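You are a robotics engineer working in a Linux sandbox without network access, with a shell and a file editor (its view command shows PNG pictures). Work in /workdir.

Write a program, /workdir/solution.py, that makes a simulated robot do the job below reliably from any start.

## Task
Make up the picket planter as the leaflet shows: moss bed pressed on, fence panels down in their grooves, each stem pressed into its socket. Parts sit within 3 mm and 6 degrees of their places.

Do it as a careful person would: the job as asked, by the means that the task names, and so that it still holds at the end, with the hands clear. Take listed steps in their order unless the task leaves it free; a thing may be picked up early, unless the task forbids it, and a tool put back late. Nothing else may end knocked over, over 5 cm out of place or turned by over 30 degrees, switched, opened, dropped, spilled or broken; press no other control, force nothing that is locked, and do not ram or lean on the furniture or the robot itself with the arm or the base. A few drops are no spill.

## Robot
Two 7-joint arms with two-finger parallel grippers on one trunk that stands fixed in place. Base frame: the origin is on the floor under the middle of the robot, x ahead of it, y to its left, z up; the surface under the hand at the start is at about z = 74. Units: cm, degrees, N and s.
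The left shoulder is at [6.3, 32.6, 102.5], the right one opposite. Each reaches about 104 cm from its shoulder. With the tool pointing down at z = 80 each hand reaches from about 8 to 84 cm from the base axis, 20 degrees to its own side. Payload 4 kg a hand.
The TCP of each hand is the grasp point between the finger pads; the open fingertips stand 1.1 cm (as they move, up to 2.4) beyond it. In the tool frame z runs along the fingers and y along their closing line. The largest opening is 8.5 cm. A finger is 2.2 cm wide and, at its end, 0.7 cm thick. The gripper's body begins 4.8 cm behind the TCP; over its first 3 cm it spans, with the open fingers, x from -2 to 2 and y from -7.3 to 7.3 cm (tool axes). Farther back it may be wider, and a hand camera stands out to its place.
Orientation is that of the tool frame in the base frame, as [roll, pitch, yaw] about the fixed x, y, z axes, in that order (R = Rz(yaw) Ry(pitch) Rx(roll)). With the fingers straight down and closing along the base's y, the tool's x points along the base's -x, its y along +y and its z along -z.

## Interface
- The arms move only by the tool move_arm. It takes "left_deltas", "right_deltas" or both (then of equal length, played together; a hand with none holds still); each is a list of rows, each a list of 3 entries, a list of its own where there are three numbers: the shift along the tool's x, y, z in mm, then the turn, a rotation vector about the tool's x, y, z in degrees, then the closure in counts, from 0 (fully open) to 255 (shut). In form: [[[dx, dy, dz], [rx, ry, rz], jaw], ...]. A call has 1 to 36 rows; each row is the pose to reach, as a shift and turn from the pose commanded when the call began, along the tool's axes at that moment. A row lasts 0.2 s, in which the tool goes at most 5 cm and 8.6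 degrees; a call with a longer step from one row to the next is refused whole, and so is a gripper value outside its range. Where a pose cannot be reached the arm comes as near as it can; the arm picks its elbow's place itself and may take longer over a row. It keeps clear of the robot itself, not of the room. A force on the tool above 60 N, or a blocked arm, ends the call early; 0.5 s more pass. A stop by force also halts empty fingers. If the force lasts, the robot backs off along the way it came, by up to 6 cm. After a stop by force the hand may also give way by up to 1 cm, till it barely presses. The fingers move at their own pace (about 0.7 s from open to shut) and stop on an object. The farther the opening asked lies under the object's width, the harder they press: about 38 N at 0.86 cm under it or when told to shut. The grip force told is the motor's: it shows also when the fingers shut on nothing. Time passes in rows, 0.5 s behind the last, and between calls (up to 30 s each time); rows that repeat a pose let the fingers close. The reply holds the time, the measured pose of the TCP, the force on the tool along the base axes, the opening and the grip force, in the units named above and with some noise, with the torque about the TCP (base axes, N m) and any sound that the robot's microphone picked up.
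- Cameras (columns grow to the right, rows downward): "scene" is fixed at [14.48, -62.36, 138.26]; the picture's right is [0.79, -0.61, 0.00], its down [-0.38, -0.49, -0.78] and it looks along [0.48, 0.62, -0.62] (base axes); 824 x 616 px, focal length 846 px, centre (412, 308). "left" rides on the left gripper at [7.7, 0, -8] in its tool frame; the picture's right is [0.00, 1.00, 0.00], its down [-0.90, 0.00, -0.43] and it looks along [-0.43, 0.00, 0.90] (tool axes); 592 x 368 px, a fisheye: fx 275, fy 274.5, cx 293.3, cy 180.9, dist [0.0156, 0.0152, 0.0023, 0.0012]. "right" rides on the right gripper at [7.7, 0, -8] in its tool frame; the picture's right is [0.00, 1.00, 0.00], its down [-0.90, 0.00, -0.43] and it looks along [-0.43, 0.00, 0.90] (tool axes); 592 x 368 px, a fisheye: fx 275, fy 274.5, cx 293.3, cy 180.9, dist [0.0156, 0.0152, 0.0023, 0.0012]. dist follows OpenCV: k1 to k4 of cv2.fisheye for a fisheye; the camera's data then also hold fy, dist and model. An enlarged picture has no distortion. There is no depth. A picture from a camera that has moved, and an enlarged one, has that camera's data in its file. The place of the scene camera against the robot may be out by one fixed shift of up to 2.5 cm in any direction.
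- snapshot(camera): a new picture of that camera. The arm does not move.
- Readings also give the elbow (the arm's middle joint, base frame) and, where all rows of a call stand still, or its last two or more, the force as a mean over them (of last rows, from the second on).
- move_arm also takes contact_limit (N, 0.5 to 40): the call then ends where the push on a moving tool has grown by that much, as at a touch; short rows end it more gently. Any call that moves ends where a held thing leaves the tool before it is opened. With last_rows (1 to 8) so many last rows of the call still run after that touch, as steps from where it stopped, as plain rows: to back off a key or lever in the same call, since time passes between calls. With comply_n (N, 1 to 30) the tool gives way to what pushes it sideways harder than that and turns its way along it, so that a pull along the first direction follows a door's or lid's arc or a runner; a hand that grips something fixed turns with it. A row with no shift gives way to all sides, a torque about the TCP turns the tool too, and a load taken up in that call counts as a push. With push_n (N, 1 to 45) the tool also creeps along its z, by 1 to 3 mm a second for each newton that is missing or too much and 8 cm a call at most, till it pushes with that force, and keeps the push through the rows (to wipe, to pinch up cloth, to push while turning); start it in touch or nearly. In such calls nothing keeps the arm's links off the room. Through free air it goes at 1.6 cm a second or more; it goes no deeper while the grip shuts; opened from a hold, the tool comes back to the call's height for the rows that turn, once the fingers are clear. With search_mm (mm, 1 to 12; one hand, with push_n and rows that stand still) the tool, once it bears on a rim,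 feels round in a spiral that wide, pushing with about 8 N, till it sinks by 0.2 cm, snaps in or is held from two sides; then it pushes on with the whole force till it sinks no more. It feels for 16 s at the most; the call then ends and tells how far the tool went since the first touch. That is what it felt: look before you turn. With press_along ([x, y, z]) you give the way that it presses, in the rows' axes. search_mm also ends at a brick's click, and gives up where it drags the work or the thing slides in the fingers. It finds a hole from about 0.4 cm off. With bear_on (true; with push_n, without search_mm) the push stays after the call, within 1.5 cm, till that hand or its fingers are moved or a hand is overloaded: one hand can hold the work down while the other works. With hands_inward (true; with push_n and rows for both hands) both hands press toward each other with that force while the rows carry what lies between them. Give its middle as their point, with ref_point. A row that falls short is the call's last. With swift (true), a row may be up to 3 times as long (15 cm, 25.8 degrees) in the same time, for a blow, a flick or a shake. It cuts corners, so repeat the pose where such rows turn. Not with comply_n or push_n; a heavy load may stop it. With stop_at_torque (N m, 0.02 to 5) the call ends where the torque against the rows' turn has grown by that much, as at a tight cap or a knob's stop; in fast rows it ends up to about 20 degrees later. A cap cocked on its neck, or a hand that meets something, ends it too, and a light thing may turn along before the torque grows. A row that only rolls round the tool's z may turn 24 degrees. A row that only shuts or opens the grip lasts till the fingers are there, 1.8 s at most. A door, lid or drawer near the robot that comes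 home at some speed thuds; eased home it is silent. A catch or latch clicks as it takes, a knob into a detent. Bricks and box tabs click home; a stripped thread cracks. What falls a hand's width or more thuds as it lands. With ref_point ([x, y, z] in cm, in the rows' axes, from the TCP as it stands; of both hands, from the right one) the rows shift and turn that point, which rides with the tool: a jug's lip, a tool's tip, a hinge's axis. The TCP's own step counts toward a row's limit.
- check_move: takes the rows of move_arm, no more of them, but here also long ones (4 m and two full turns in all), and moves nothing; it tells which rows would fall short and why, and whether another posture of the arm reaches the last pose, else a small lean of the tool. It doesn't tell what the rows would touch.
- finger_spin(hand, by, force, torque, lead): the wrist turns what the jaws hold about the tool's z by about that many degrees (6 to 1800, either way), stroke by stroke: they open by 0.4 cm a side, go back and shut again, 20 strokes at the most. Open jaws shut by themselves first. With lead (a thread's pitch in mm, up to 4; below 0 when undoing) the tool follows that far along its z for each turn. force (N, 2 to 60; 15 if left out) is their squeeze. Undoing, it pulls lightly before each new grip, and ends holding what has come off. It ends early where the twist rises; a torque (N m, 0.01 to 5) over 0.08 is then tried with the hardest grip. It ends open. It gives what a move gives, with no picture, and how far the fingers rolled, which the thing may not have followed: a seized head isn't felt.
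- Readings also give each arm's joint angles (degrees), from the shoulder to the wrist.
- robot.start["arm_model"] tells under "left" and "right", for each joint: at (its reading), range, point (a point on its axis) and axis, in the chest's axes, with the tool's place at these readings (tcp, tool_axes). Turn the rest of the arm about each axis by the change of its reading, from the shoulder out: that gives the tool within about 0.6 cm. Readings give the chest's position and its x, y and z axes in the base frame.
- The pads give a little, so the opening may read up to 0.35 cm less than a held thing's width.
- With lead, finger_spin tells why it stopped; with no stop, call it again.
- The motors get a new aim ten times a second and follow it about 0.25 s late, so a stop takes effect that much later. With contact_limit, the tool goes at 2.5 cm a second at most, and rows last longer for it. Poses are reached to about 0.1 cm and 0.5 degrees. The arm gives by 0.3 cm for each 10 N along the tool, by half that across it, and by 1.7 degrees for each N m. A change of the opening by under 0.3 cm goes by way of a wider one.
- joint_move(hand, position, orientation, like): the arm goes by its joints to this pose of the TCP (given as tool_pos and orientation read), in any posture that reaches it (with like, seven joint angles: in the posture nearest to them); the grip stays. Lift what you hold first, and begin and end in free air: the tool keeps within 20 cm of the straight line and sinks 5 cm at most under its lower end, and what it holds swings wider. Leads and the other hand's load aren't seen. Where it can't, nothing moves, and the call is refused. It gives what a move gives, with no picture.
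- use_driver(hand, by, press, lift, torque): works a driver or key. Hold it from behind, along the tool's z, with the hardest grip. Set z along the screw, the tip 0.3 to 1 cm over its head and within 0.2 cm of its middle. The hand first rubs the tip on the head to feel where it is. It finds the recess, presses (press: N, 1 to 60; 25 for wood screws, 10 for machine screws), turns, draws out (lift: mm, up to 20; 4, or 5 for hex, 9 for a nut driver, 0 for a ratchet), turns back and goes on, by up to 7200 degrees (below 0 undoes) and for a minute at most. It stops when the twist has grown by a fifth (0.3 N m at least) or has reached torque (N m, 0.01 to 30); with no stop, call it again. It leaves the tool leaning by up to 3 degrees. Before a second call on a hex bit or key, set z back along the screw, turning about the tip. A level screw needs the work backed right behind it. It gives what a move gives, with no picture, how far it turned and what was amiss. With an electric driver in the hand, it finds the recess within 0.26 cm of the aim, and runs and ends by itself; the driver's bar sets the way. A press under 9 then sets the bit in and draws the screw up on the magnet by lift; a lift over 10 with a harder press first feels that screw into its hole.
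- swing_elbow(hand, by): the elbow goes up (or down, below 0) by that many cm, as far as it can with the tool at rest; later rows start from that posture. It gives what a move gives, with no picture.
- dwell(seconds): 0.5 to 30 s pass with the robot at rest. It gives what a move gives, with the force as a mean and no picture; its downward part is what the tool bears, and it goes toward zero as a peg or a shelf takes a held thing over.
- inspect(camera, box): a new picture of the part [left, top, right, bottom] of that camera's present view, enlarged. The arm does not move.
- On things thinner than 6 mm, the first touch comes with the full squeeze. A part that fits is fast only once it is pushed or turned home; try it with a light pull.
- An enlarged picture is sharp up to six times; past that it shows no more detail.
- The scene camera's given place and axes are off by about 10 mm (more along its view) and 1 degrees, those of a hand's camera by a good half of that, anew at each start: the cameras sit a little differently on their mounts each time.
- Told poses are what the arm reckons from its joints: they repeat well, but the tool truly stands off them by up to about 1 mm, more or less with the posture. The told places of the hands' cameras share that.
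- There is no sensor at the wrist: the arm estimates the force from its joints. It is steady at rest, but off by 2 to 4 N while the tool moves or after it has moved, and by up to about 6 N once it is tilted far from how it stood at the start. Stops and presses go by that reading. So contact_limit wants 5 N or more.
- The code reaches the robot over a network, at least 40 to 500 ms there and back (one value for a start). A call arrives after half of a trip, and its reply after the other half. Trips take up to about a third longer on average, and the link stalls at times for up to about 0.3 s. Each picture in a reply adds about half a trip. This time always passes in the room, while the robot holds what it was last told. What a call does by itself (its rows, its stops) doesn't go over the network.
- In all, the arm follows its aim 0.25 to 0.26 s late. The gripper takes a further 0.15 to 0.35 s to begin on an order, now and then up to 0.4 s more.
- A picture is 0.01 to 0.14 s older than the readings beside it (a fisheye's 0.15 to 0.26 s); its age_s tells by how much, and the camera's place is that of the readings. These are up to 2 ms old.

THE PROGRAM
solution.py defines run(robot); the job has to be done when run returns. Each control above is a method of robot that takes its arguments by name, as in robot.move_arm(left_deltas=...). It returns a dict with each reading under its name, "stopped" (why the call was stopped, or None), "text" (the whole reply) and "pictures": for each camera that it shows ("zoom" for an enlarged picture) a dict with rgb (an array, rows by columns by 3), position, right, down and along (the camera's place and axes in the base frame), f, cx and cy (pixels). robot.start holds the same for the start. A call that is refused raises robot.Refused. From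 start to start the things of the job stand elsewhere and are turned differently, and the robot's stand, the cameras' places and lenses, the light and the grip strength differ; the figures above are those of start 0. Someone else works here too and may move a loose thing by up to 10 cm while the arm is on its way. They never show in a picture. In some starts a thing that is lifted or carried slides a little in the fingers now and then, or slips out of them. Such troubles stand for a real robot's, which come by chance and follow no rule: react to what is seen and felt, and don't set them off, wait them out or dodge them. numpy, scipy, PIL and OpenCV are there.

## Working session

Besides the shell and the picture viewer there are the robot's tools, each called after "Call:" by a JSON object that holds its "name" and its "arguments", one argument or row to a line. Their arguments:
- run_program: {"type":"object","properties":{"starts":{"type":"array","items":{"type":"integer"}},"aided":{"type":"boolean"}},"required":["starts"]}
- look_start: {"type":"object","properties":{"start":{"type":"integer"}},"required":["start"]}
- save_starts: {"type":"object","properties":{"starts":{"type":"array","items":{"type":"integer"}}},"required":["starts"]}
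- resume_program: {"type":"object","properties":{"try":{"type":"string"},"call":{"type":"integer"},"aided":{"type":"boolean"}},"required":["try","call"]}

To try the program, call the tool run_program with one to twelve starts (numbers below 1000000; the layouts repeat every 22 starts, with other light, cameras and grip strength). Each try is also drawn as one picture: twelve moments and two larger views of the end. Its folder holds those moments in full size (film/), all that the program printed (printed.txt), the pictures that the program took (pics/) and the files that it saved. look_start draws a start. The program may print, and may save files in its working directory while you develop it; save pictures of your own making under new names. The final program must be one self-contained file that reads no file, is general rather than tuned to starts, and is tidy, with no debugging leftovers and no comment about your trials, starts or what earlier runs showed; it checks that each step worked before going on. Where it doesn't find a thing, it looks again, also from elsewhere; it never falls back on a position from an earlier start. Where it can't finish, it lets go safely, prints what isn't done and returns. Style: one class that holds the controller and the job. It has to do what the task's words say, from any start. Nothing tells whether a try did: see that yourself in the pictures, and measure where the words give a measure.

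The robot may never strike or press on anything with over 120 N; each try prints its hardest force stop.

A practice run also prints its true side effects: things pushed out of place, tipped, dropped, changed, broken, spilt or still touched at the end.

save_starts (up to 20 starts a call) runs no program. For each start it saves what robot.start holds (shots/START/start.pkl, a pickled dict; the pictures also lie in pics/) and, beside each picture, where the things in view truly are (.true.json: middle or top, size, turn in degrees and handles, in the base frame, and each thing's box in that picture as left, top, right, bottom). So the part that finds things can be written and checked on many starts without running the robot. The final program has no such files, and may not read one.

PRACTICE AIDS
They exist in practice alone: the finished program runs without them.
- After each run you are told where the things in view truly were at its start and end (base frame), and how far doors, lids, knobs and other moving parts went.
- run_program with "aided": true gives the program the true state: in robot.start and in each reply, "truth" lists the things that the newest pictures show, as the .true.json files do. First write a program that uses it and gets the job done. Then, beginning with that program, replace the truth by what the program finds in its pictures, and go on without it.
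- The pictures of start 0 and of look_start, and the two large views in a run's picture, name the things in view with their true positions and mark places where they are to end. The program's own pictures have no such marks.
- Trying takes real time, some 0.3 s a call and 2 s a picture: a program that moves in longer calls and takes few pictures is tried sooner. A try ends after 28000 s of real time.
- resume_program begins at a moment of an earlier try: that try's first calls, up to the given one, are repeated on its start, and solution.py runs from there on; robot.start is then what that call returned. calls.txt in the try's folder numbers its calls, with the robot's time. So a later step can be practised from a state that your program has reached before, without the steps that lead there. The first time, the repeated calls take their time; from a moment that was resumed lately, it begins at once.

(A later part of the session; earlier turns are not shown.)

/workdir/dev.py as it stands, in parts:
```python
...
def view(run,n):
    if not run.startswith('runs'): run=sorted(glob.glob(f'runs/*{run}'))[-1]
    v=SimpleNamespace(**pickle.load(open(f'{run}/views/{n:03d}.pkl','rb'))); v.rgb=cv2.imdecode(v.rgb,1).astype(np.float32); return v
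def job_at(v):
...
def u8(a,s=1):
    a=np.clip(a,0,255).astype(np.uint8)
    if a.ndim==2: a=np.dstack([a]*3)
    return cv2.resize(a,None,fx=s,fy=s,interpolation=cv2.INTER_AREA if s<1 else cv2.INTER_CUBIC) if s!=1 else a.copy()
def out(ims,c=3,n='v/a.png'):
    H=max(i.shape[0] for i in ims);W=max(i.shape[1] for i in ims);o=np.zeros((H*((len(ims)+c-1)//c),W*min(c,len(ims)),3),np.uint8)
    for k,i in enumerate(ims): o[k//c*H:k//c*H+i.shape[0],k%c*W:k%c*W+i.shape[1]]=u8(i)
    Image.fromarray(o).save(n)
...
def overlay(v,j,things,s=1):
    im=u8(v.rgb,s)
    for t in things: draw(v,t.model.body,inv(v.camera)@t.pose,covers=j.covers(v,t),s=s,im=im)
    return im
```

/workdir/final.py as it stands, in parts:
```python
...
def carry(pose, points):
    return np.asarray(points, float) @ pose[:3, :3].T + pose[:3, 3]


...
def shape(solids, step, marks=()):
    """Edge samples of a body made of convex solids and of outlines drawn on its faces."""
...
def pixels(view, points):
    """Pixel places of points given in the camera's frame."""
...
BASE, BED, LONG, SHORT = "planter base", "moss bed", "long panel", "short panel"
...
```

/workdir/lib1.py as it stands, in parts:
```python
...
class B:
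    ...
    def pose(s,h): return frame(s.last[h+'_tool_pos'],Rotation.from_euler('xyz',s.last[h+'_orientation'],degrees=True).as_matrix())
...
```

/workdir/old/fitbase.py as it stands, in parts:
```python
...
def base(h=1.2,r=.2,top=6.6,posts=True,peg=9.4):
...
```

```bash
cd /workdir; free -m; nproc; cat /sys/fs/cgroup/memory.max /sys/fs/cgroup/memory.events 2>/dev/null; df -h . | tail -1; for s in 47 50 53 58; do echo "## $s"; ls runs/015_start$s | tr '\n' ' '; tail -3 runs/015_start$s/printed.txt; tail -2 runs/015_start$s/log.txt | cut -c1-150; done; cat > t.py <<'E'
from dev import *
import resource
m=lambda:resource.getrusage(0).ru_maxrss//1024
print('import',m())
r='014_start1'; V=[view(r,n) for n in range(7,17)]; j=job_at(view(r,17)); print('views',m())
for f in (j.find_room,j.find_parts,j.find_holders):
    t=time.process_time(); f(V); print(f.__name__,m(),round(time.process_time()-t,1))
E
python t.py
```

```text
               total        used        free      shared  buff/cache   available
Mem:            3984         356        3588          13         260        3628
Swap:              0           0           0
2
/dev/vda        252G  2.8G   79G   4% /
## 47
calls.txt film film.png log.txt pics printed.txt solution.py views      short panel [57.8 13.8 78.2] yaw 0.0 tilt 0.0 true d=[ 0.2 -0.1 -0.1] yaw 0.0 tilt 0
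     short panel [57.8  9.4 78.2] yaw 0.0 tilt 0.0 true d=[ 0.2  0.1 -0.1] yaw 0.0 tilt 0
## 50
calls.txt film film.png log.txt pics printed.txt solution.py views    #71 move l True {'step': 0.5, 'contact_limit': 10} left [ 0.   -0.01  0.02] 0.3 F [1.4, -1.5, -2.1] w 6.36 
   #72 move l True {'step': 0.2, 'contact_limit': 8} left [ 0.    0.01 -0.03] 0.2 F [1.4, -1.2, -2.1] w 6.36 
## 53
calls.txt film film.png log.txt pics printed.txt solution.py views    shut 5.0 [-0.8, -1.5, -0.3]
  got 5.0
## 58
calls.txt film film.png log.txt pics printed.txt solution.py views   pick right merit 64.9 w 5 cost 9.1 z [ 0.    0.42 -0.91] x [0.   0.91 0.42] call 68
  fit [19] r [0.83] moved [0.43 0.13] moss bed [73.51 -5.08 76.9 ] yaw 0.1 tilt 0.0 true d=[-0.01  0.08 -0.  ] yaw -90.0 tilt 0 0.0s
import 103
views 126
find_room 204 2.5
find_parts 635 14.6
find_holders 668 0.4
```

```bash
cd /workdir; for s in 48 51; do echo "#### $s"; grep -v "move [lr] True\|scan\|move_arm stopped\|^     [a-z]* [a-z]* \[" runs/015_start$s/log.txt | cut -c1-190 | grep -B9 -A1 "^!!" | head -48; done
```

```text
#### 48
   #88 move r False {'step': 0.07, 'contact_limit': 13} left [-0.07  0.01 -0.94] 0.5 F [-1.2, -1.6, 3.5] w 4.99 
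  pressed right [ 0.  -0.   1.6] z [ 0.    0.01 -1.  ] heard: snap
  meas [24, 25] [0.69 0.58 0.68 0.59] grip [ 0.16  0.01 -0.14 -0.01 -1.21 -0.34] base [0.04 0.04 0.1 ] w [0.09 0.02 0.09] 0.3s
       off [0.06 0.06 0.27] [-1.21 -0.24  0.2 ] true d=[ 0.02 -0.03 -0.38] yaw 90.0 tilt 0
   #93 move r False {'step': 0.07, 'contact_limit': 20} left [-0.05 -0.08 -1.32] 0.3 F [2.7, 1.2, 1.4] w 4.99 
  pressed right [-0.   0.   1.6] z [-0.    0.04 -1.  ] heard: snap
  meas [26, 27] [0.69 0.54 0.72 0.6 ] grip [ 0.04 -0.05  0.02 -0.01 -1.42 -0.07] base [-0.04  0.01  0.02] w [0.07 0.04 0.07] 0.2s
       off [0.03 0.05 0.21] [-1.13  0.05  0.31] true d=[ 0.08 -0.02 -0.34] yaw 90.0 tilt 0
   #96 move_arm None ['heard: pop']
!!  RuntimeError('the moss bed did not go home') call 96 view 27
== moss bed call 102 t=267.9 cpu 106
--
   #117 move r False {'step': 0.07, 'contact_limit': 13} left [ 0.18 -0.1  -0.79] 0.2 F [-3.0, 0.4, 2.7] w 4.99 
  pressed right [0.  0.  1.6] z [-0.    0.05 -1.  ] heard: snap
  meas [32, 33] [0.75 0.92 0.69 0.56] grip [-0.09 -0.01  0.04 -0.   -0.38 -0.02] base [-0.18  0.   -0.02] w [-0.16  0.07 -0.02] 0.2s
       off [-0.01 -0.01  0.11] [-0.15  0.03 -0.09] true d=[ 0.1   0.13 -0.23] yaw 90.0 tilt 0
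== long panel call 121 t=308.5 cpu 108
  pick left merit 70.6 w 0.32 cost 0.0 z [ 0. -0. -1.] x [1. 0. 0.] call 124
  fit [34] l [0.94] moved [0.15 0.09] long panel [53.01 31.35 78.2 ] yaw -0.1 tilt 0.0 true d=[-0.01 -0.05 -0.1 ] yaw 0.0 tilt 0 0.0s
   shut 0.33 [-0.3, -0.5, 1.5]
  got 0.33
!!  RuntimeError('the long panel slipped out of the fingers') call 130 view 34
parts [35, 36, 37, 38, 39, 40, 41, 42, 43, 44] 11.3s
--
  got 0.33
  meas [51, 52] [0.81 0.89 0.87 0.75 0.75 0.86] grip [ 0.01 -0.09 -0.06  0.01  0.22  0.2 ] base [ 0.05  0.01 -0.01] w [ 0.2  -0.03  0.03] 1.6s
       off [ 0.06 -0.03  6.87] [-0.02  0.29  0.17] true d=[-0.06  0.09 -0.14] yaw -90.0 tilt 1
  pressed left [3.6 7.6 1.6] z [-0. -0. -1.] 
  meas [53, 54] [0.92 0.87 0.83 0.74 0.61 0.55] grip [-0.03  0.02  0.29  0.02 -0.39  0.08] base [0.01 0.02 0.07] w [-0.03 -0.02  0.05] 0.3s
       off [-0.01  0.   -0.38] [ 0.17 -0.13  0.04] true d=[-0.07  0.04  0.14] yaw -90.0 tilt 0
  pressed left [3.6 7.6 1.6] z [-0.01 -0.   -1.  ] 
  meas [55, 56] [0.85 0.74 0.81 0.81 0.56 0.49] grip [-0.04  0.01  0.64  0.02  1.    0.18] base [ 0.01 -0.02  0.02] w [-0.03 -0.01  0.02] 0.3s
       off [-0.04  0.06 -0.88] [-0.83  0.45 -0.21] true d=[-0.08  0.05  0.83] yaw -90.0 tilt 1
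!!  RuntimeError('the long panel did not go home') call 216 view 56
== long panel call 222 t=547.4 cpu 127
  meas [57, 58] [0.86 0.75 0.81 0.97 0.83 0.78] grip [ 0.08 -0.04 -0.44 -0.06 -0.84 -0.3 ] base [-0.2   0.18 -0.05] w [ 0.02  0.1  -0.02] 1.9s
       off [ 0.14 -0.27  7.51] [-0.91 -0.11 -0.15] true d=[ 0.06 -0.1  -0.21] yaw 90.0 tilt 1
  meas [59, 60] [0.9  0.72 0.79 0.96 0.83 0.77] grip [-0.   -0.03 -0.05 -0.05 -0.11  0.05] base [-0.02 -0.    0.01] w [ 0.01  0.1  -0.02] 0.3s
       off [ 0.07 -0.01  6.88] [-0.12 -0.16  0.2 ] true d=[ 0.14 -0.12 -0.29] yaw 90.0 tilt 0
  pressed left [3.6 7.6 1.6] z [ 0.  0. -1.] 
  meas [61, 62] [0.96 0.81 0.69 0.81 0.89 0.95] grip [-0.05  0.    0.05 -0.01  0.15  0.15] base [ 0.04 -0.04  0.03] w [-0.    0.08 -0.1 ] 0.3s
       off [-0.02 -0.   -0.03] [ 0.03  0.23 -0.27] true d=[ 0.08 -0.08 -0.22] yaw 90.0 tilt 0
== long panel call 238 t=585.3 cpu 130
!!  RuntimeError('no long panel can be taken') call 238 view 62
parts [63, 64, 65, 66, 67, 68, 69, 70, 71, 72] 10.0s
== long panel call 280 t=664.2 cpu 141
!!  RuntimeError('no long panel can be taken') call 280 view 72
parts [73, 74, 75, 76, 77, 78, 79, 80, 81, 82] 9.7s
#### 51
   #86 move l False {'step': 0.07, 'contact_limit': 13} left [ 0.05  0.05 -0.77] 0.3 F [-1.1, -0.2, 0.5] w 5.0 
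  pressed left [0.  0.  1.6] z [ 0.   -0.01 -1.  ] heard: snap
  meas [22, 23] [0.83 0.95 0.83 0.82] grip [ 0.02 -0.02  0.01  0.   -0.39 -0.06] base [-0.04 -0.04  0.02] w [-0.15 -0.03  0.01] 0.2s
       off [ 0.02 -0.02  0.08] [ 0.23 -0.19  0.12] true d=[-0.04  0.02 -0.08] yaw 90.0 tilt 0
== long panel call 90 t=307.0 cpu 102
  pick left merit 70.6 w 0.32 cost 0.0 z [ 0. -0. -1.] x [1. 0. 0.] call 93
  fit [24] l [0.89] moved [0.26 0.05] long panel [42.94 17.08 78.2 ] yaw -0.1 tilt 0.0 true d=[ 0.06  0.02 -0.1 ] yaw 0.0 tilt 0 0.1s
   shut 0.32 [1.0, 0.5, 1.3]
  got 0.32
!!  RuntimeError('the long panel slipped out of the fingers') call 99 view 24
parts [25, 26, 27, 28, 29, 30, 31, 32, 33, 34] 11.2s
--
  fit [40] l [0.86] moved [0.28 0.1 ] long panel [42.97 25.48 78.2 ] yaw -0.1 tilt 0.0 true d=[ 0.03  0.02 -0.1 ] yaw 0.0 tilt 0 0.0s
   shut 0.32 [1.1, 1.2, 0.1]
  got 0.32
  meas [41, 42] [0.82 0.8  0.8  0.97 0.81 0.9 ] grip [-0.05 -0.04 -0.06  0.1  -0.12 -0.54] base [ 0.02  0.07 -0.01] w [-0.06  0.15  0.01] 1.8s
       off [-0.11 -0.01  7.05] [ 0.02 -0.1   0.28] true d=[ 0.02 -0.06 -0.21] yaw -90.0 tilt 0
  pressed left [3.6 7.6 1.6] z [ 0.  0. -1.] 
  meas [43, 44] [0.77 0.8  0.85 0.72 0.9  0.96] grip [ 0.02 -0.   -0.02  0.03 -0.03  0.13] base [ 0.02 -0.03  0.  ] w [-0.06  0.13 -0.  ] 0.3s
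       off [0.02 0.06 0.03] [ 0.15 -0.04  0.07] true d=[-0.04 -0.1  -0.19] yaw -90.0 tilt 0
== long panel call 179 t=554.6 cpu 121
!!  RuntimeError('no long panel can be taken') call 179 view 44
parts [45, 46, 47, 48, 49, 50, 51, 52, 53, 54] 10.8s
== long panel call 221 t=653.0 cpu 133
!!  RuntimeError('no long panel can be taken') call 221 view 54
parts [55, 56, 57, 58, 59, 60, 61, 62, 63, 64] 9.6s
== long panel call 261 t=751.1 cpu 143
!!  RuntimeError('no long panel can be taken') call 261 view 64
end calls 265 views 64 t 766.9 cpu 142.945689817
```

```bash
cd /workdir; (dmesg 2>/dev/null | grep -i "killed process" | tail -4 | cut -c1-140); sed -n '93,100p' runs/015_start51/calls.txt | cut -c1-200;  sed -n '127,131p' runs/015_start48/calls.txt | cut -c1-200; cat > t.py <<'E'
from dev import *
ims=[]
for r,ns in (('015_start48',(35,36,37,39)),('015_start51',(25,26,27,29))):
    for n in ns:
        v=view(r,n); j=job_at(v); c=j.base.pose[:3,3]+(1,30,3); u=pixels(v,carry(inv(v.camera),c)).astype(int)
        x=int(np.clip(u[0]-80,0,592-160)); y=int(np.clip(u[1]-70,0,368-140)); ims.append(u8(v.rgb[y:y+140,x:x+160],2))
    print([(t['centre'],t['yaw'],t['tilt']) for t in v.state['truth'] if 'panel' in t['name']])
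out(ims,4)
E
python t.py
```

```text
93 318.4 s move_arm
94 319.0 s inspect
95 324.0 s move_arm
96 326.5 s move_arm
97 329.0 s move_arm
98 331.4 s move_arm
99 334.9 s move_arm
100 339.1 s move_arm
127 326.2 s move_arm
128 328.5 s move_arm
129 330.7 s move_arm
130 333.6 s move_arm
131 337.7 s move_arm
[([53.0, 35.5, 78.1], 0.0, 0), ([52.9, 29.2, 78.4], 0.0, 50), ([53.0, 26.9, 78.1], 0.0, 5), ([53.0, 22.9, 78.1], 0.0, 0), ([53.0, 18.7, 78.1], 0.0, 0), ([53.0, 14.5, 78.1], 0.0, 0)]
[([43.0, 25.5, 78.1], 0.0, 0), ([43.0, 21.3, 78.1], 0.0, 0), ([44.1, 14.5, 77.6], 0.0, 34), ([43.0, 12.7, 78.1], 0.0, 5), ([43.0, 8.7, 78.1], 0.0, 0), ([43.0, 4.5, 78.1], 0.0, 0)]
```

View /workdir/v/a.png

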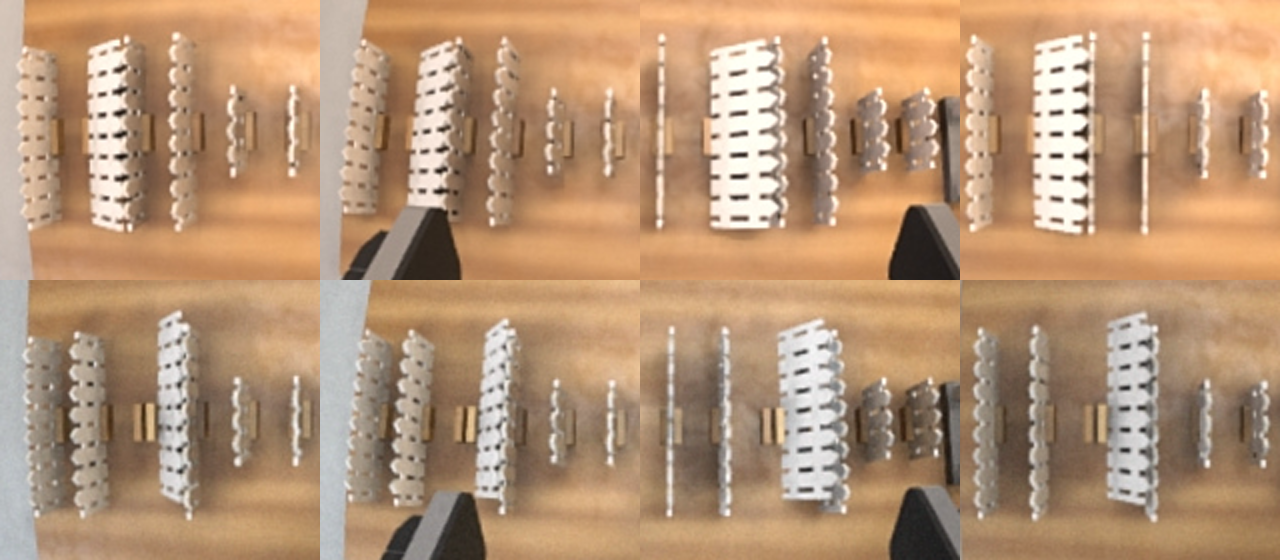

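```bash
cd /workdir; for s in 54 56 62; do echo "#### $s"; grep -v "move [lr] True\|scan\|move_arm stopped\|^     [a-z]* [a-z]* \[\|shut\|got" runs/015_start$s/log.txt | cut -c1-165 | grep -B4 "^!!" | grep -v "^==\|^--" | head -24; done; cat > t.py <<'E'
from dev import *
ims=[]
for r,n in (('015_start48',22),('015_start48',23),('015_start48',53),('015_start48',54)):
    v=view(r,n); j=job_at(v); s=600/max(v.rgb.shape[:2])
    ims.append(overlay(v,j,[t for t in j.things if t.kind==BASE or t.in_hand is not None],s))
out(ims,2)
E
python t.py
```

```text
#### 54
       off [-0.03 -0.03 -0.06] [-0.    0.01  0.23] true d=[ 0.    0.02 -0.13] yaw -90.0 tilt 0
  pick left merit 73.6 w 0.32 cost 0.0 z [ 0. -0. -1.] x [1. 0. 0.] call 173
  fit [44] l [0.67] moved [1.03 1.19] short panel [47.19 28.7  78.2 ] yaw 1.2 tilt 0.0 true d=[ 0.81  0.   -0.1 ] yaw 0.0 tilt 0 0.0s
!!  RuntimeError('the short panel is not where it was seen') call 174 view 44
       off [-0.1   0.02  3.05] [ 0.25 -0.06 -0.02] true d=[-0.19  0.04 -0.16] yaw -89.0 tilt 0
   #409 move r False {'step': 0.07, 'contact_limit': 13} left [-0.02 -0.03 -0.68] 0.2 F [0.0, 1.4, -0.1] w 2.59 
  pressed right [ -0.   -11.75   3.6 ] z [-0.   -0.01 -1.  ] heard: snap
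  meas [102, 103] [0.69  nan 0.81 0.82 0.76 0.95] grip [ 0.17 -0.01 -0.37  0.08  0.3   0.01] base [-0.    0.01  0.02] w [ 0.14 -0.11  0.07] 0.2s
!!  RuntimeError('the red tulip could not be made out in the hand') call 411 view 103
  meas [104, 105] [0.75 0.33 0.86 0.15 0.65 0.14] grip [  0.2   -0.05   0.11  -1.23 -12.62  -0.48] base [-0.04 -0.01 -0.05] w [ 0.12 -0.04  0.07] 1.4s
       off [-2.35 -0.07  3.23] [-1.16 12.67  0.57] true d=[ 0.81  0.08 -0.13] yaw -89.0 tilt 0
  meas [106, 107] [0.78 0.16 0.93 0.38 0.82 0.39] grip [ 0.11 -0.03 -0.33  0.03  3.83 -0.08] base [ 0.02  0.02 -0.02] w [ 0.15 -0.04  0.05] 0.3s
!!  RuntimeError('the red tulip could not be made out in the hand') call 424 view 107
  meas [108, 109] [0.72 0.17 0.91 0.35 0.61 0.38] grip [-0.44  0.07 -0.    0.76  6.06  0.68] base [ 0.03  0.03 -0.01] w [ 0.17 -0.06  0.03] 1.3s
!!  RuntimeError('the red tulip could not be made out in the hand') call 434 view 109
#### 56
       off [-0.    0.02 -0.39] [0.17 0.12 0.18] true d=[ 0.02 -0.03  0.13] yaw -90.0 tilt 0
  pressed left [3.6 7.6 1.6] z [ 0.01 -0.   -1.  ] 
  meas [29, 30] [0.9  0.76 0.76 0.7  0.79 0.74] grip [ 0.01 -0.01  0.14  0.01 -0.27  0.26] base [0. 0. 0.] w [-0.06 -0.17 -0.01] 0.3s
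       off [ 0.02  0.02 -0.28] [ 0.14 -0.29 -0.42] true d=[ 0.01 -0.03  0.22] yaw -90.0 tilt 0
!!  RuntimeError('the long panel did not go home') call 111 view 30
       off [ 0.02 -0.04 -0.01] [-0.08  0.02 -0.06] true d=[ 0.    0.03 -0.26] yaw -90.0 tilt 0
  pick left merit 61.1 w 0.32 cost 7.5 z [-0.26 -0.   -0.97] x [ 0.97  0.   -0.26] call 135
  fit [37] l [0.83] moved [1.4 0.1] long panel [59.65 17.94 78.2 ] yaw -0.1 tilt 0.0 true d=[-1.65 -0.04 -0.1 ] yaw 0.0 tilt 0 0.0s
!!  RuntimeError('the long panel is not where it was seen') call 136 view 37
       off [ 0.03 -0.04 -0.25] [-0.16 -0.04  0.31] true d=[-0.12  0.02  0.04] yaw 0.0 tilt 0
  pick right merit 69.8 w 0.32 cost 0.0 z [ 0. -0. -1.] x [1. 0. 0.] call 267
  fit [70] r [0.81] moved [1.42 0.33] short panel [59.68  9.58 78.2 ] yaw 0.3 tilt 0.0 true d=[-1.68 -0.08 -0.1 ] yaw 0.0 tilt 0 0.0s
!!  RuntimeError('the short panel is not where it was seen') call 268 view 70
       off [0.62 0.09 0.27] [0.65 0.08 0.29] true d=[-0.11 -0.05  0.09] yaw 88.0 tilt 6
   #416 move_arm None ['heard: snap']
  pressed left [0.   7.05 3.6 ] z [ 0.45 -0.02 -0.89] heard: snap
  meas [106, 107] [0.9   nan 0.77  nan 0.66 1.  ] grip [ 0.01  0.    0.03 -0.27  0.31  0.06] base [-0.14  0.01 -0.06] w [-0.09 -0.02 -0.06] 0.3s
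!!  RuntimeError('the grass tuft could not be made out in the hand') call 419 view 107
   #420 move_arm None ['heard: pop']
   #427 move l False {} left [-0.23  0.3  -2.3 ] 1.6 F [-3.7, 6.4, 30.1] w 1.27 ([7.8, 46.1, -24.6, 79.0, -10.8, 47.1, -106.3], (array([[  -1.78,   52.3 ,  -45.19,  
!!  RuntimeError('the left hand did not get through') call 427 view 107
   #433 move l False {} left [-0.28  0.39 -2.29] 1.8 F [-2.4, 4.4, 27.7] w 1.27 ([8.0, 46.0, -24.2, 79.1, -11.1, 46.8, -106.0], (array([[  -1.78,   52.3 ,  -45.19,  
!!  RuntimeError('the left hand did not get through') call 433 view 107
#### 62
       off [0.19 0.06 2.93] [ 0.27  0.14 -0.45] true d=[ 0.02  0.02 -0.01] yaw -90.0 tilt 0
   #369 move_arm None ['heard: snap']
  pressed right [  0.   -11.75   3.6 ] z [ 0.01 -0.   -1.  ] heard: snap
  meas [89, 90] [0.77 0.19 0.89 0.86 0.81 1.  ] grip [ 0.12 -0.   -0.12 -0.21 -1.15  0.01] base [ 0.01 -0.02  0.  ] w [-0.11 -0.   -0.02] 0.4s
!!  RuntimeError('the red tulip could not be made out in the hand') call 372 view 90
  meas [91, 92] [0.75 0.4  0.91 0.17 0.69  nan] grip [-0.05  0.06  0.05  0.82  1.29  0.18] base [ 0.01 -0.06  0.  ] w [-0.07  0.01 -0.01] 1.5s
       off [0.32 0.03 2.85] [ 0.5  -1.35 -0.22] true d=[-0.06  0.04  0.07] yaw -89.0 tilt 1
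  pressed right [ -0.   -11.75   3.6 ] z [-0.01 -0.02 -1.  ] 
  meas [93, 94] [0.74 0.07 0.86 0.1  0.78  nan] grip [ 0.14 -0.03 -0.09 -0.44 -1.37 -0.33] base [0.01 0.05 0.03] w [-0.09  0.01 -0.02] 0.3s
!!  RuntimeError('the red tulip could not be made out in the hand') call 389 view 94
       off [-0.13  0.04  3.02] [ 0.16  0.67 -0.4 ] true d=[-0.01  0.04  0.02] yaw -89.0 tilt 1
   #406 move r False {'step': 0.07, 'contact_limit': 13} left [-0.12 -0.07 -0.76] 0.3 F [0.5, -0.9, 3.0] w 2.65 
  pressed right [  0.   -11.75   3.6 ] z [-0.04 -0.05 -1.  ] 
  meas [99, 100] [0.76 0.25 0.86 0.1  0.7   nan] grip [ 0.1   0.02 -0.04 -0.48 -1.36  0.4 ] base [0.05 0.02 0.05] w [-0.08  0.01 -0.02] 0.4s
!!  RuntimeError('the red tulip could not be made out in the hand') call 408 view 100
```

View /workdir/v/a.png

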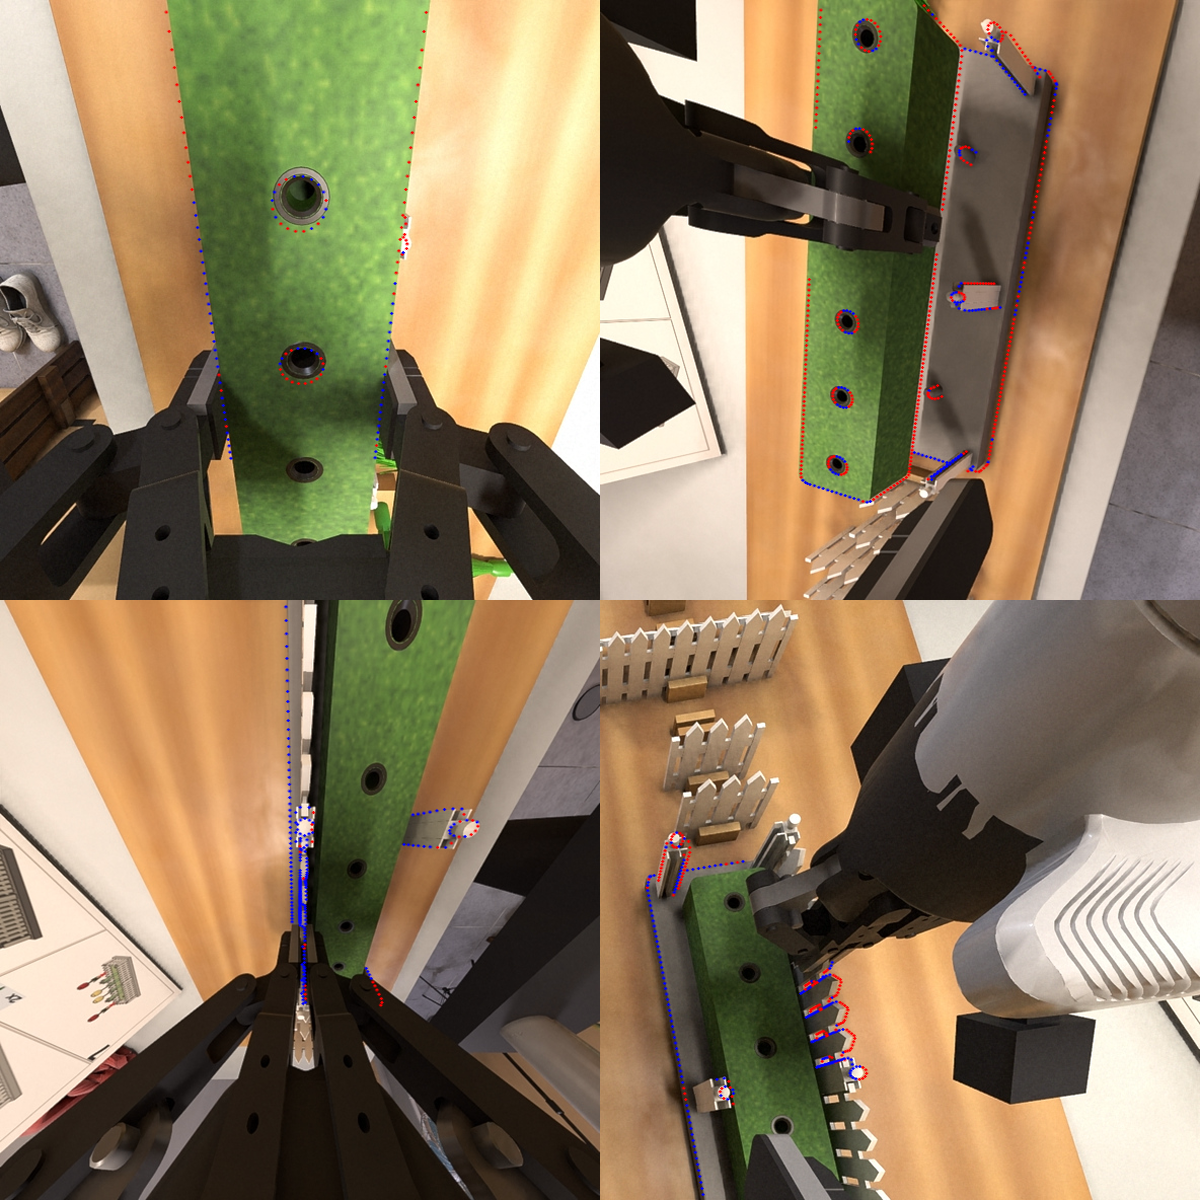

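```bash
cd /workdir; grep -v "scan\|move_arm stopped\|^     [a-z]* [a-z]* \[" runs/015_start56/log.txt | cut -c1-175 | grep -B19 "tuft could not" | head -20; grep -h calibrate runs/01[45]*/log.txt | cut -c1-110 | head -24; grep -h "^       off" runs/015_start{54,56,62,48,51}/log.txt | wc -l; grep -h "meas" runs/015_start{54,56,62,48,51}/log.txt | python -c "
import sys,re,numpy as np
for l in sys.stdin:
    g=np.array(re.search(r'grip \[(.*?)\]',l).group(1).split(),float)
    if abs(g[[0,2]]).max()>.45 or abs(g[4])>3.5: print(l[:130].rstrip())"
```

```text
  pick left merit 48.8 w 1.27 cost 12.5 z [ 0.   -0.75 -0.67] x [ 0.03 -0.67  0.74] call 398
  fit [101] l [0.75] moved [0.05 0.49] grass tuft [ 69.28 -14.2   76.21] yaw 90.5 tilt 83.2 true d=[0.02 0.   0.09] yaw -179.0 tilt 83 0.0s
   #400 move l True {'step': 0.5, 'contact_limit': 10} left [ 0.03  0.03 -0.04] 0.1 F [1.4, 1.3, -1.2] w 3.04 
   #401 move l True {'step': 0.2, 'contact_limit': 8} left [-0.06 -0.02 -0.02] 0.1 F [-0.2, -0.5, -1.6] w 3.04 
   shut 1.27 [0.2, -0.1, -0.8]
  got 1.27
  meas [102, 103] [0.7  0.52 0.85 0.98 0.64 1.  ] grip [ 0.73  0.05 -0.07 -0.56 -9.05 -0.43] base [-0.04 -0.07 -0.02] w [-0.15  0.   -0.02] 0.9s
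       off [0.08 0.23 2.99] [ 0.34 -9.01  0.91] true d=[ 0.63 -0.02  0.13] yaw 89.0 tilt 0
   #410 move l True {'step': 0.5, 'contact_limit': 8} left [ 0.04 -0.   -0.02] 0.3 F [0.4, -1.4, -0.3] w 1.27 
   #411 move l True {'step': 0.25, 'contact_limit': 13} left [-0.07 -0.05 -0.18] 0.5 F [1.9, -0.2, 3.5] w 1.27 
   #412 move l False {'step': 0.07, 'contact_limit': 13} left [-0.02 -0.02 -0.96] 0.3 F [3.6, -2.5, 1.0] w 1.27 
  pressed left [0.   7.05 3.6 ] z [ 0.44 -0.   -0.9 ] 
  meas [104, 105] [0.94 0.6  0.84 0.83 0.67 1.  ] grip [-0.55 -0.    0.32 -0.63  0.19  0.29] base [ 0.02 -0.02  0.  ] w [-0.12  0.   -0.03] 0.3s
       off [0.62 0.09 0.27] [0.65 0.08 0.29] true d=[-0.11 -0.05  0.09] yaw 88.0 tilt 6
   #415 move l True {'step': 0.25, 'contact_limit': 20} left [-0.26 -0.13 -0.06] 0.2 F [8.0, -3.4, -0.6] w 1.27 
   #416 move_arm None ['heard: snap']
   #416 move l True {'step': 0.07, 'contact_limit': 20} left [-0.21 -0.09 -0.86] 0.7 F [8.3, 0.4, 10.3] w 1.27 
  pressed left [0.   7.05 3.6 ] z [ 0.45 -0.02 -0.89] heard: snap
  meas [106, 107] [0.9   nan 0.77  nan 0.66 1.  ] grip [ 0.01  0.    0.03 -0.27  0.31  0.06] base [-0.14  0.01 -0.06] w [-0.09 -0.02 -0.06] 0.3s
!!  RuntimeError('the grass tuft could not be made out in the hand') call 419 view 107
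calibrate left True [-0.04  0.08  0.31 -0.23 -0.07 -0.17] [0.99 1.  ] v 4
calibrate right True [ 0.69  0.01 -0.18 -0.37  0.03  0.15] [0.99 1.  ] v 6
calibrate left True [-0.07 -0.14 -0.54  0.59  0.07  0.23] [1. 1.] v 4
calibrate right True [-0.23 -0.32  0.73 -0.48  0.5   0.47] [0.99 0.99] v 6
calibrate left True [ 0.37 -0.15 -0.02 -0.08  0.07  0.06] [1. 1.] v 4
calibrate right True [-0.04 -0.11 -1.33  0.69 -0.14 -0.41] [1. 1.] v 6
calibrate left True [ 0.36 -0.46  0.23  0.11 -0.08  0.13] [1.   0.99] v 4
calibrate right True [0.28 0.48 0.15 0.24 0.12 0.4 ] [1.   0.99] v 6
calibrate left True [-0.17 -0.94 -1.14 -0.45 -0.27  0.35] [1.   0.97] v 4
calibrate right True [ 0.05 -0.13  0.12 -0.44 -0.49 -0.05] [0.99 1.  ] v 6
calibrate left True [-0.29 -0.23  1.35  0.03  0.3  -0.57] [1.   0.98] v 4
calibrate right True [ 0.18  0.2  -0.53  0.1   0.1   0.07] [0.99 1.  ] v 6
calibrate left True [ 0.42  0.45  0.16 -0.19  0.28  0.54] [1.   0.99] v 4
calibrate right True [-0.13 -0.48 -0.53  0.15  0.01  0.14] [1.   0.99] v 6
calibrate left True [ 0.19 -0.17  0.42 -0.09 -0.57  0.08] [1. 1.] v 4
calibrate right True [-0.01 -0.02 -0.55  0.46  0.16 -0.14] [1.   0.99] v 6
calibrate left True [-0.63 -0.48  0.49  0.14  0.13 -0.44] [1. 1.] v 4
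calibrate right True [ 0.42 -0.68  0.51  0.    0.17 -0.43] [1.   0.99] v 6
calibrate left True [-0.08  0.16  0.36 -0.38 -0.13  0.41] [1. 1.] v 4
calibrate right True [ 0.1  -0.01 -1.12 -0.28  0.04  0.07] [1.   0.99] v 6
calibrate left True [-0.59  0.51 -0.12  0.45  0.09 -0.13] [1. 1.] v 4
calibrate right True [-0.38 -0.06  0.93 -0.4   0.36  0.08] [1. 1.] v 6
calibrate left True [ 0.31  0.05  0.19 -0.4   0.01  0.32] [1. 1.] v 4
calibrate right True [-0.04 -0.15 -0.09  0.25 -0.34  0.47] [1.   0.99] v 6
99
  meas [104, 105] [0.75 0.33 0.86 0.15 0.65 0.14] grip [  0.2   -0.05   0.11  -1.23 -12.62  -0.48] base [-0.04 -0.01 -0.05] w [ 0.
  meas [106, 107] [0.78 0.16 0.93 0.38 0.82 0.39] grip [ 0.11 -0.03 -0.33  0.03  3.83 -0.08] base [ 0.02  0.02 -0.02] w [ 0.15 -0.
  meas [108, 109] [0.72 0.17 0.91 0.35 0.61 0.38] grip [-0.44  0.07 -0.    0.76  6.06  0.68] base [ 0.03  0.03 -0.01] w [ 0.17 -0.
  meas [31, 32] [0.69 0.9  0.78 0.89 0.74 0.74] grip [ 0.    0.02 -0.47 -0.01  0.35 -0.17] base [ 0.02  0.01 -0.02] w [-0.04 -0.16
  meas [102, 103] [0.7  0.52 0.85 0.98 0.64 1.  ] grip [ 0.73  0.05 -0.07 -0.56 -9.05 -0.43] base [-0.04 -0.07 -0.02] w [-0.15  0.
  meas [104, 105] [0.94 0.6  0.84 0.83 0.67 1.  ] grip [-0.55 -0.    0.32 -0.63  0.19  0.29] base [ 0.02 -0.02  0.  ] w [-0.12  0.
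  meas [32, 33] [0.69 0.85 0.85 0.87 0.8  0.82] grip [ 0.12  0.01  0.46  0.   -0.99  0.29] base [-0.02 -0.04  0.03] w [-0.06  0.03Traceback (most recent call last):
  File "<string>", line 4, in <module>
    g=np.array(re.search(r'grip \[(.*?)\]',l).group(1).split(),float)
               ^^^^^^^^^^^^^^^^^^^^^^^^^^^^^^^^^^^^
AttributeError: 'NoneType' object has no attribute 'group'
```

```bash
cd /workdir && ls -la . src runs | head -120 && wc -l src/*.py && cat build.sh ed.py dev.py
```

```text
.:
total 49532
drwxr-xr-x  9 agent agent     4096 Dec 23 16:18 .
drwxr-xr-x 22 root  root      4096 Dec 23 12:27 ..
-rw-r--r--  1 agent agent     6693 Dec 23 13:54 CAL.pkl
-rw-r--r--  1 agent agent     1129 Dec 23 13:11 MT.pkl
-rw-r--r--  1 agent agent 50474266 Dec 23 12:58 PS.pkl
-rwxr-xr-x  1 agent agent      289 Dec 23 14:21 build.sh
-rw-r--r--  1 agent agent     2365 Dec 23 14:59 dev.py
-rw-r--r--  1 agent agent     3822 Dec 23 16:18 e1.py
-rw-r--r--  1 agent agent      924 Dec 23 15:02 ed.py
-rw-r--r--  1 agent agent     4316 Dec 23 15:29 fake.py
-rw-r--r--  1 agent agent    63905 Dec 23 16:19 final.py
-rw-r--r--  1 agent agent     4101 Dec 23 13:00 lib1.py
-rw-r--r--  1 agent agent      499 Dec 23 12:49 mont.py
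drwxr-xr-x  2 agent agent     4096 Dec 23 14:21 old
drwxr-xr-x  2 agent agent     4096 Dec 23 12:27 pics
-rw-r--r--  1 agent agent     1014 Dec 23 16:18 rep.py
drwxr-xr-x 40 agent agent     4096 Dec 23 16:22 runs
drwxr-xr-x 28 agent agent     4096 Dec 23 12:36 shots
-rw-r--r--  1 agent agent    68971 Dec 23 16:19 solution.py
drwxr-xr-x  2 agent agent     4096 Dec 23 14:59 src
drwxr-xr-x  3 agent agent     4096 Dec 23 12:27 start0
-rw-r--r--  1 agent agent     1003 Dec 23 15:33 t.out
-rw-r--r--  1 agent agent      277 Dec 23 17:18 t.py
-rw-r--r--  1 agent agent     1907 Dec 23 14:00 t2.py
-rw-r--r--  1 agent agent      951 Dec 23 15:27 topv.py
drwxr-xr-x  2 agent agent     4096 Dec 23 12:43 v
-rw-r--r--  1 agent agent      647 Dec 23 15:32 why.py

runs:
total 160
drwxr-xr-x 40 agent agent 4096 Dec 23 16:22 .
drwxr-xr-x  9 agent agent 4096 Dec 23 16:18 ..
drwxr-xr-x  4 agent agent 4096 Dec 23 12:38 003_start0
drwxr-xr-x  4 agent agent 4096 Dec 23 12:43 004_start0
drwxr-xr-x  4 agent agent 4096 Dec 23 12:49 005_start0
drwxr-xr-x  4 agent agent 4096 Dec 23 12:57 006_start0
drwxr-xr-x  4 agent agent 4096 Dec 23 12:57 006_start13
drwxr-xr-x  4 agent agent 4096 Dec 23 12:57 006_start2
drwxr-xr-x  4 agent agent 4096 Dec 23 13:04 007_start0
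drwxr-xr-x  4 agent agent 4096 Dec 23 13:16 008_start13
drwxr-xr-x  4 agent agent 4096 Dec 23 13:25 009_start13
drwxr-xr-x  4 agent agent 4096 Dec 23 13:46 010_start10
drwxr-xr-x  4 agent agent 4096 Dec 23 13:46 010_start14
drwxr-xr-x  4 agent agent 4096 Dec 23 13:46 010_start16
drwxr-xr-x  4 agent agent 4096 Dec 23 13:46 010_start17
drwxr-xr-x  4 agent agent 4096 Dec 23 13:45 010_start23
drwxr-xr-x  4 agent agent 4096 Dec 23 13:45 010_start27
drwxr-xr-x  4 agent agent 4096 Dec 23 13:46 010_start3
drwxr-xr-x  4 agent agent 4096 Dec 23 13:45 010_start31
drwxr-xr-x  4 agent agent 4096 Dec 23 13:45 010_start42
drwxr-xr-x  4 agent agent 4096 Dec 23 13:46 010_start7
drwxr-xr-x  4 agent agent 4096 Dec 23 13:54 011_start27
drwxr-xr-x  5 agent agent 4096 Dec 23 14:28 012_start0
drwxr-xr-x  5 agent agent 4096 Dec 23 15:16 013_start0
drwxr-xr-x  5 agent agent 4096 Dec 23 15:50 014_start1
drwxr-xr-x  5 agent agent 4096 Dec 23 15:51 014_start13
drwxr-xr-x  5 agent agent 4096 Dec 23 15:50 014_start2
drwxr-xr-x  5 agent agent 4096 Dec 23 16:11 014_start8
drwxr-xr-x  5 agent agent 4096 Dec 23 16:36 015_start47
drwxr-xr-x  5 agent agent 4096 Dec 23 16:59 015_start48
drwxr-xr-x  5 agent agent 4096 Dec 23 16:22 015_start49
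drwxr-xr-x  5 agent agent 4096 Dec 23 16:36 015_start50
drwxr-xr-x  5 agent agent 4096 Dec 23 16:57 015_start51
drwxr-xr-x  5 agent agent 4096 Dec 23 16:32 015_start53
drwxr-xr-x  5 agent agent 4096 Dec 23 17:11 015_start54
drwxr-xr-x  5 agent agent 4096 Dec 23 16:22 015_start55
drwxr-xr-x  5 agent agent 4096 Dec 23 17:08 015_start56
drwxr-xr-x  5 agent agent 4096 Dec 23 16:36 015_start58
drwxr-xr-x  5 agent agent 4096 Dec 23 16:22 015_start61
drwxr-xr-x  5 agent agent 4096 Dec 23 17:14 015_start62

src:
total 92
drwxr-xr-x 2 agent agent  4096 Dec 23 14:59 .
drwxr-xr-x 9 agent agent  4096 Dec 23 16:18 ..
-rw-r--r-- 1 agent agent  4001 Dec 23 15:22 body.py
-rw-r--r-- 1 agent agent  5066 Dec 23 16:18 dbg.py
-rw-r--r-- 1 agent agent  5787 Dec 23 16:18 find.py
-rw-r--r-- 1 agent agent  6112 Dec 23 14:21 geo.py
-rw-r--r-- 1 agent agent   636 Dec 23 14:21 head.py
-rw-r--r-- 1 agent agent 34243 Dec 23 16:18 job.py
-rw-r--r-- 1 agent agent  7876 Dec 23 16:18 parts.py
-rw-r--r-- 1 agent agent  5247 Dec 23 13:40 pic.py
   79 src/body.py
   75 src/dbg.py
  108 src/find.py
  169 src/geo.py
   18 src/head.py
  598 src/job.py
  138 src/parts.py
  101 src/pic.py
 1286 total
#!/bin/bash
cd /workdir
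python - "$1" <<'P'
import sys
s="\n\n\n".join(open(f'src/{f}.py').read().strip() for f in 'head geo body pic parts find job'.split())+"\n"
open('final.py','w').write(s)
open('solution.py','w').write(s+(open('src/dbg.py').read() if sys.argv[1]!='final' else ''))
P
def sub(f,a,b,n=1):
    f=f'/workdir/src/{f}.py'; s=open(f).read(); assert s.count(a)>=1,(f,a); assert n==0 or s.count(a)==n,(f,a,s.count(a)); open(f,'w').write(s.replace(a,b))
def meth(name,new,f='job'):
    """replace a method/function by name"""
    import re
    f=f'/workdir/src/{f}.py'; s=open(f).read()
    m=re.search(r'^( *)def '+name+r'\(.*?(?=^\1(?:def |# ---)|^\S(?<![)\]])|\Z)',s[:],re.S|re.M) if False else None
    L=s.split('\n'); i=next(k for k,l in enumerate(L) if l.lstrip().startswith(f'def {name}(') and len(l)-len(l.lstrip()) in(0,4) and (f.endswith('job.py') and l.startswith('    ') or not f.endswith('job.py') and not l.startswith(' ')))
    ind=len(L[i])-len(L[i].lstrip()); k=i+1
    while k<len(L) and (not L[k].strip() or len(L[k])-len(L[k].lstrip())>ind): k+=1
    while not L[k-1].strip(): k-=1
    L[i:k]=new.strip('\n').split('\n') if new.strip() else []
    open(f,'w').write('\n'.join(L))
import pickle,time,glob,os,json,sys
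for _f in ('head','geo','body','pic','parts','find','job'):
    exec(compile(open(f'/workdir/src/{_f}.py').read(),f'/workdir/src/{_f}.py','exec'))
from PIL import Image
np.set_printoptions(precision=2,suppress=True,linewidth=190)
def view(run,n):
    if not run.startswith('runs'): run=sorted(glob.glob(f'runs/*{run}'))[-1]
    v=SimpleNamespace(**pickle.load(open(f'{run}/views/{n:03d}.pkl','rb'))); v.rgb=cv2.imdecode(v.rgb,1).astype(np.float32); return v
def job_at(v):
    s=v.state; j=PlanterJob.__new__(PlanterJob)
    j.things=[SimpleNamespace(**t,model=KIT[t['kind']]) for t in s['things']]
    j.base=j.things[0] if j.things else SimpleNamespace(**s['base'],model=KIT[BASE]) if s['base'] else None
    j.readings=s['readings']; j.held=dict.fromkeys(SIDE)
    for k in('board','ground','fixtures','mount','shoulder'): setattr(j,k,s[k])
    for t in j.things:
        if t.in_hand is not None: j.held[min(SIDE,key=lambda h:apart(j.tool(h)@t.in_hand,t.pose)[0])]=t
    return j
def u8(a,s=1):
    a=np.clip(a,0,255).astype(np.uint8)
    if a.ndim==2: a=np.dstack([a]*3)
    return cv2.resize(a,None,fx=s,fy=s,interpolation=cv2.INTER_AREA if s<1 else cv2.INTER_CUBIC) if s!=1 else a.copy()
def out(ims,c=3,n='v/a.png'):
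    H=max(i.shape[0] for i in ims);W=max(i.shape[1] for i in ims);o=np.zeros((H*((len(ims)+c-1)//c),W*min(c,len(ims)),3),np.uint8)
    for k,i in enumerate(ims): o[k//c*H:k//c*H+i.shape[0],k%c*W:k%c*W+i.shape[1]]=u8(i)
    Image.fromarray(o).save(n)
def truth(n):
    T={}
    for m in range(n%22,26,22):
      for c in ('scene','left','right'):
        for t in json.load(open(f'shots/{m}/pics/000_{c}.true.json'))['things']: T[(t['name'],tuple(t['centre']))]=t
    return list(T.values())
def draw(view,body,pose,reach=.1,cue=None,covers=np.zeros((0,4,4)),s=1,im=None):
    if im is None: im=u8(view.rgb,s)
    m=match_edges(view,body,pose,reach,cue,covers)
    if m:
        e=misfit(view,m,pose)
        for u,ee,w in zip(pixels(view,carry(pose,m.points)),e,m.weight):
            cv2.circle(im,tuple(int(round(16*((k+.5)*s-.5))) for k in u),14,(0,0,255) if abs(ee)<max(1.2,.05*m.per_cm) and w>.3 else (255,0,0),-1,cv2.LINE_AA,4)
    return im
def overlay(v,j,things,s=1):
    im=u8(v.rgb,s)
    for t in things: draw(v,t.model.body,inv(v.camera)@t.pose,covers=j.covers(v,t),s=s,im=im)
    return im
```

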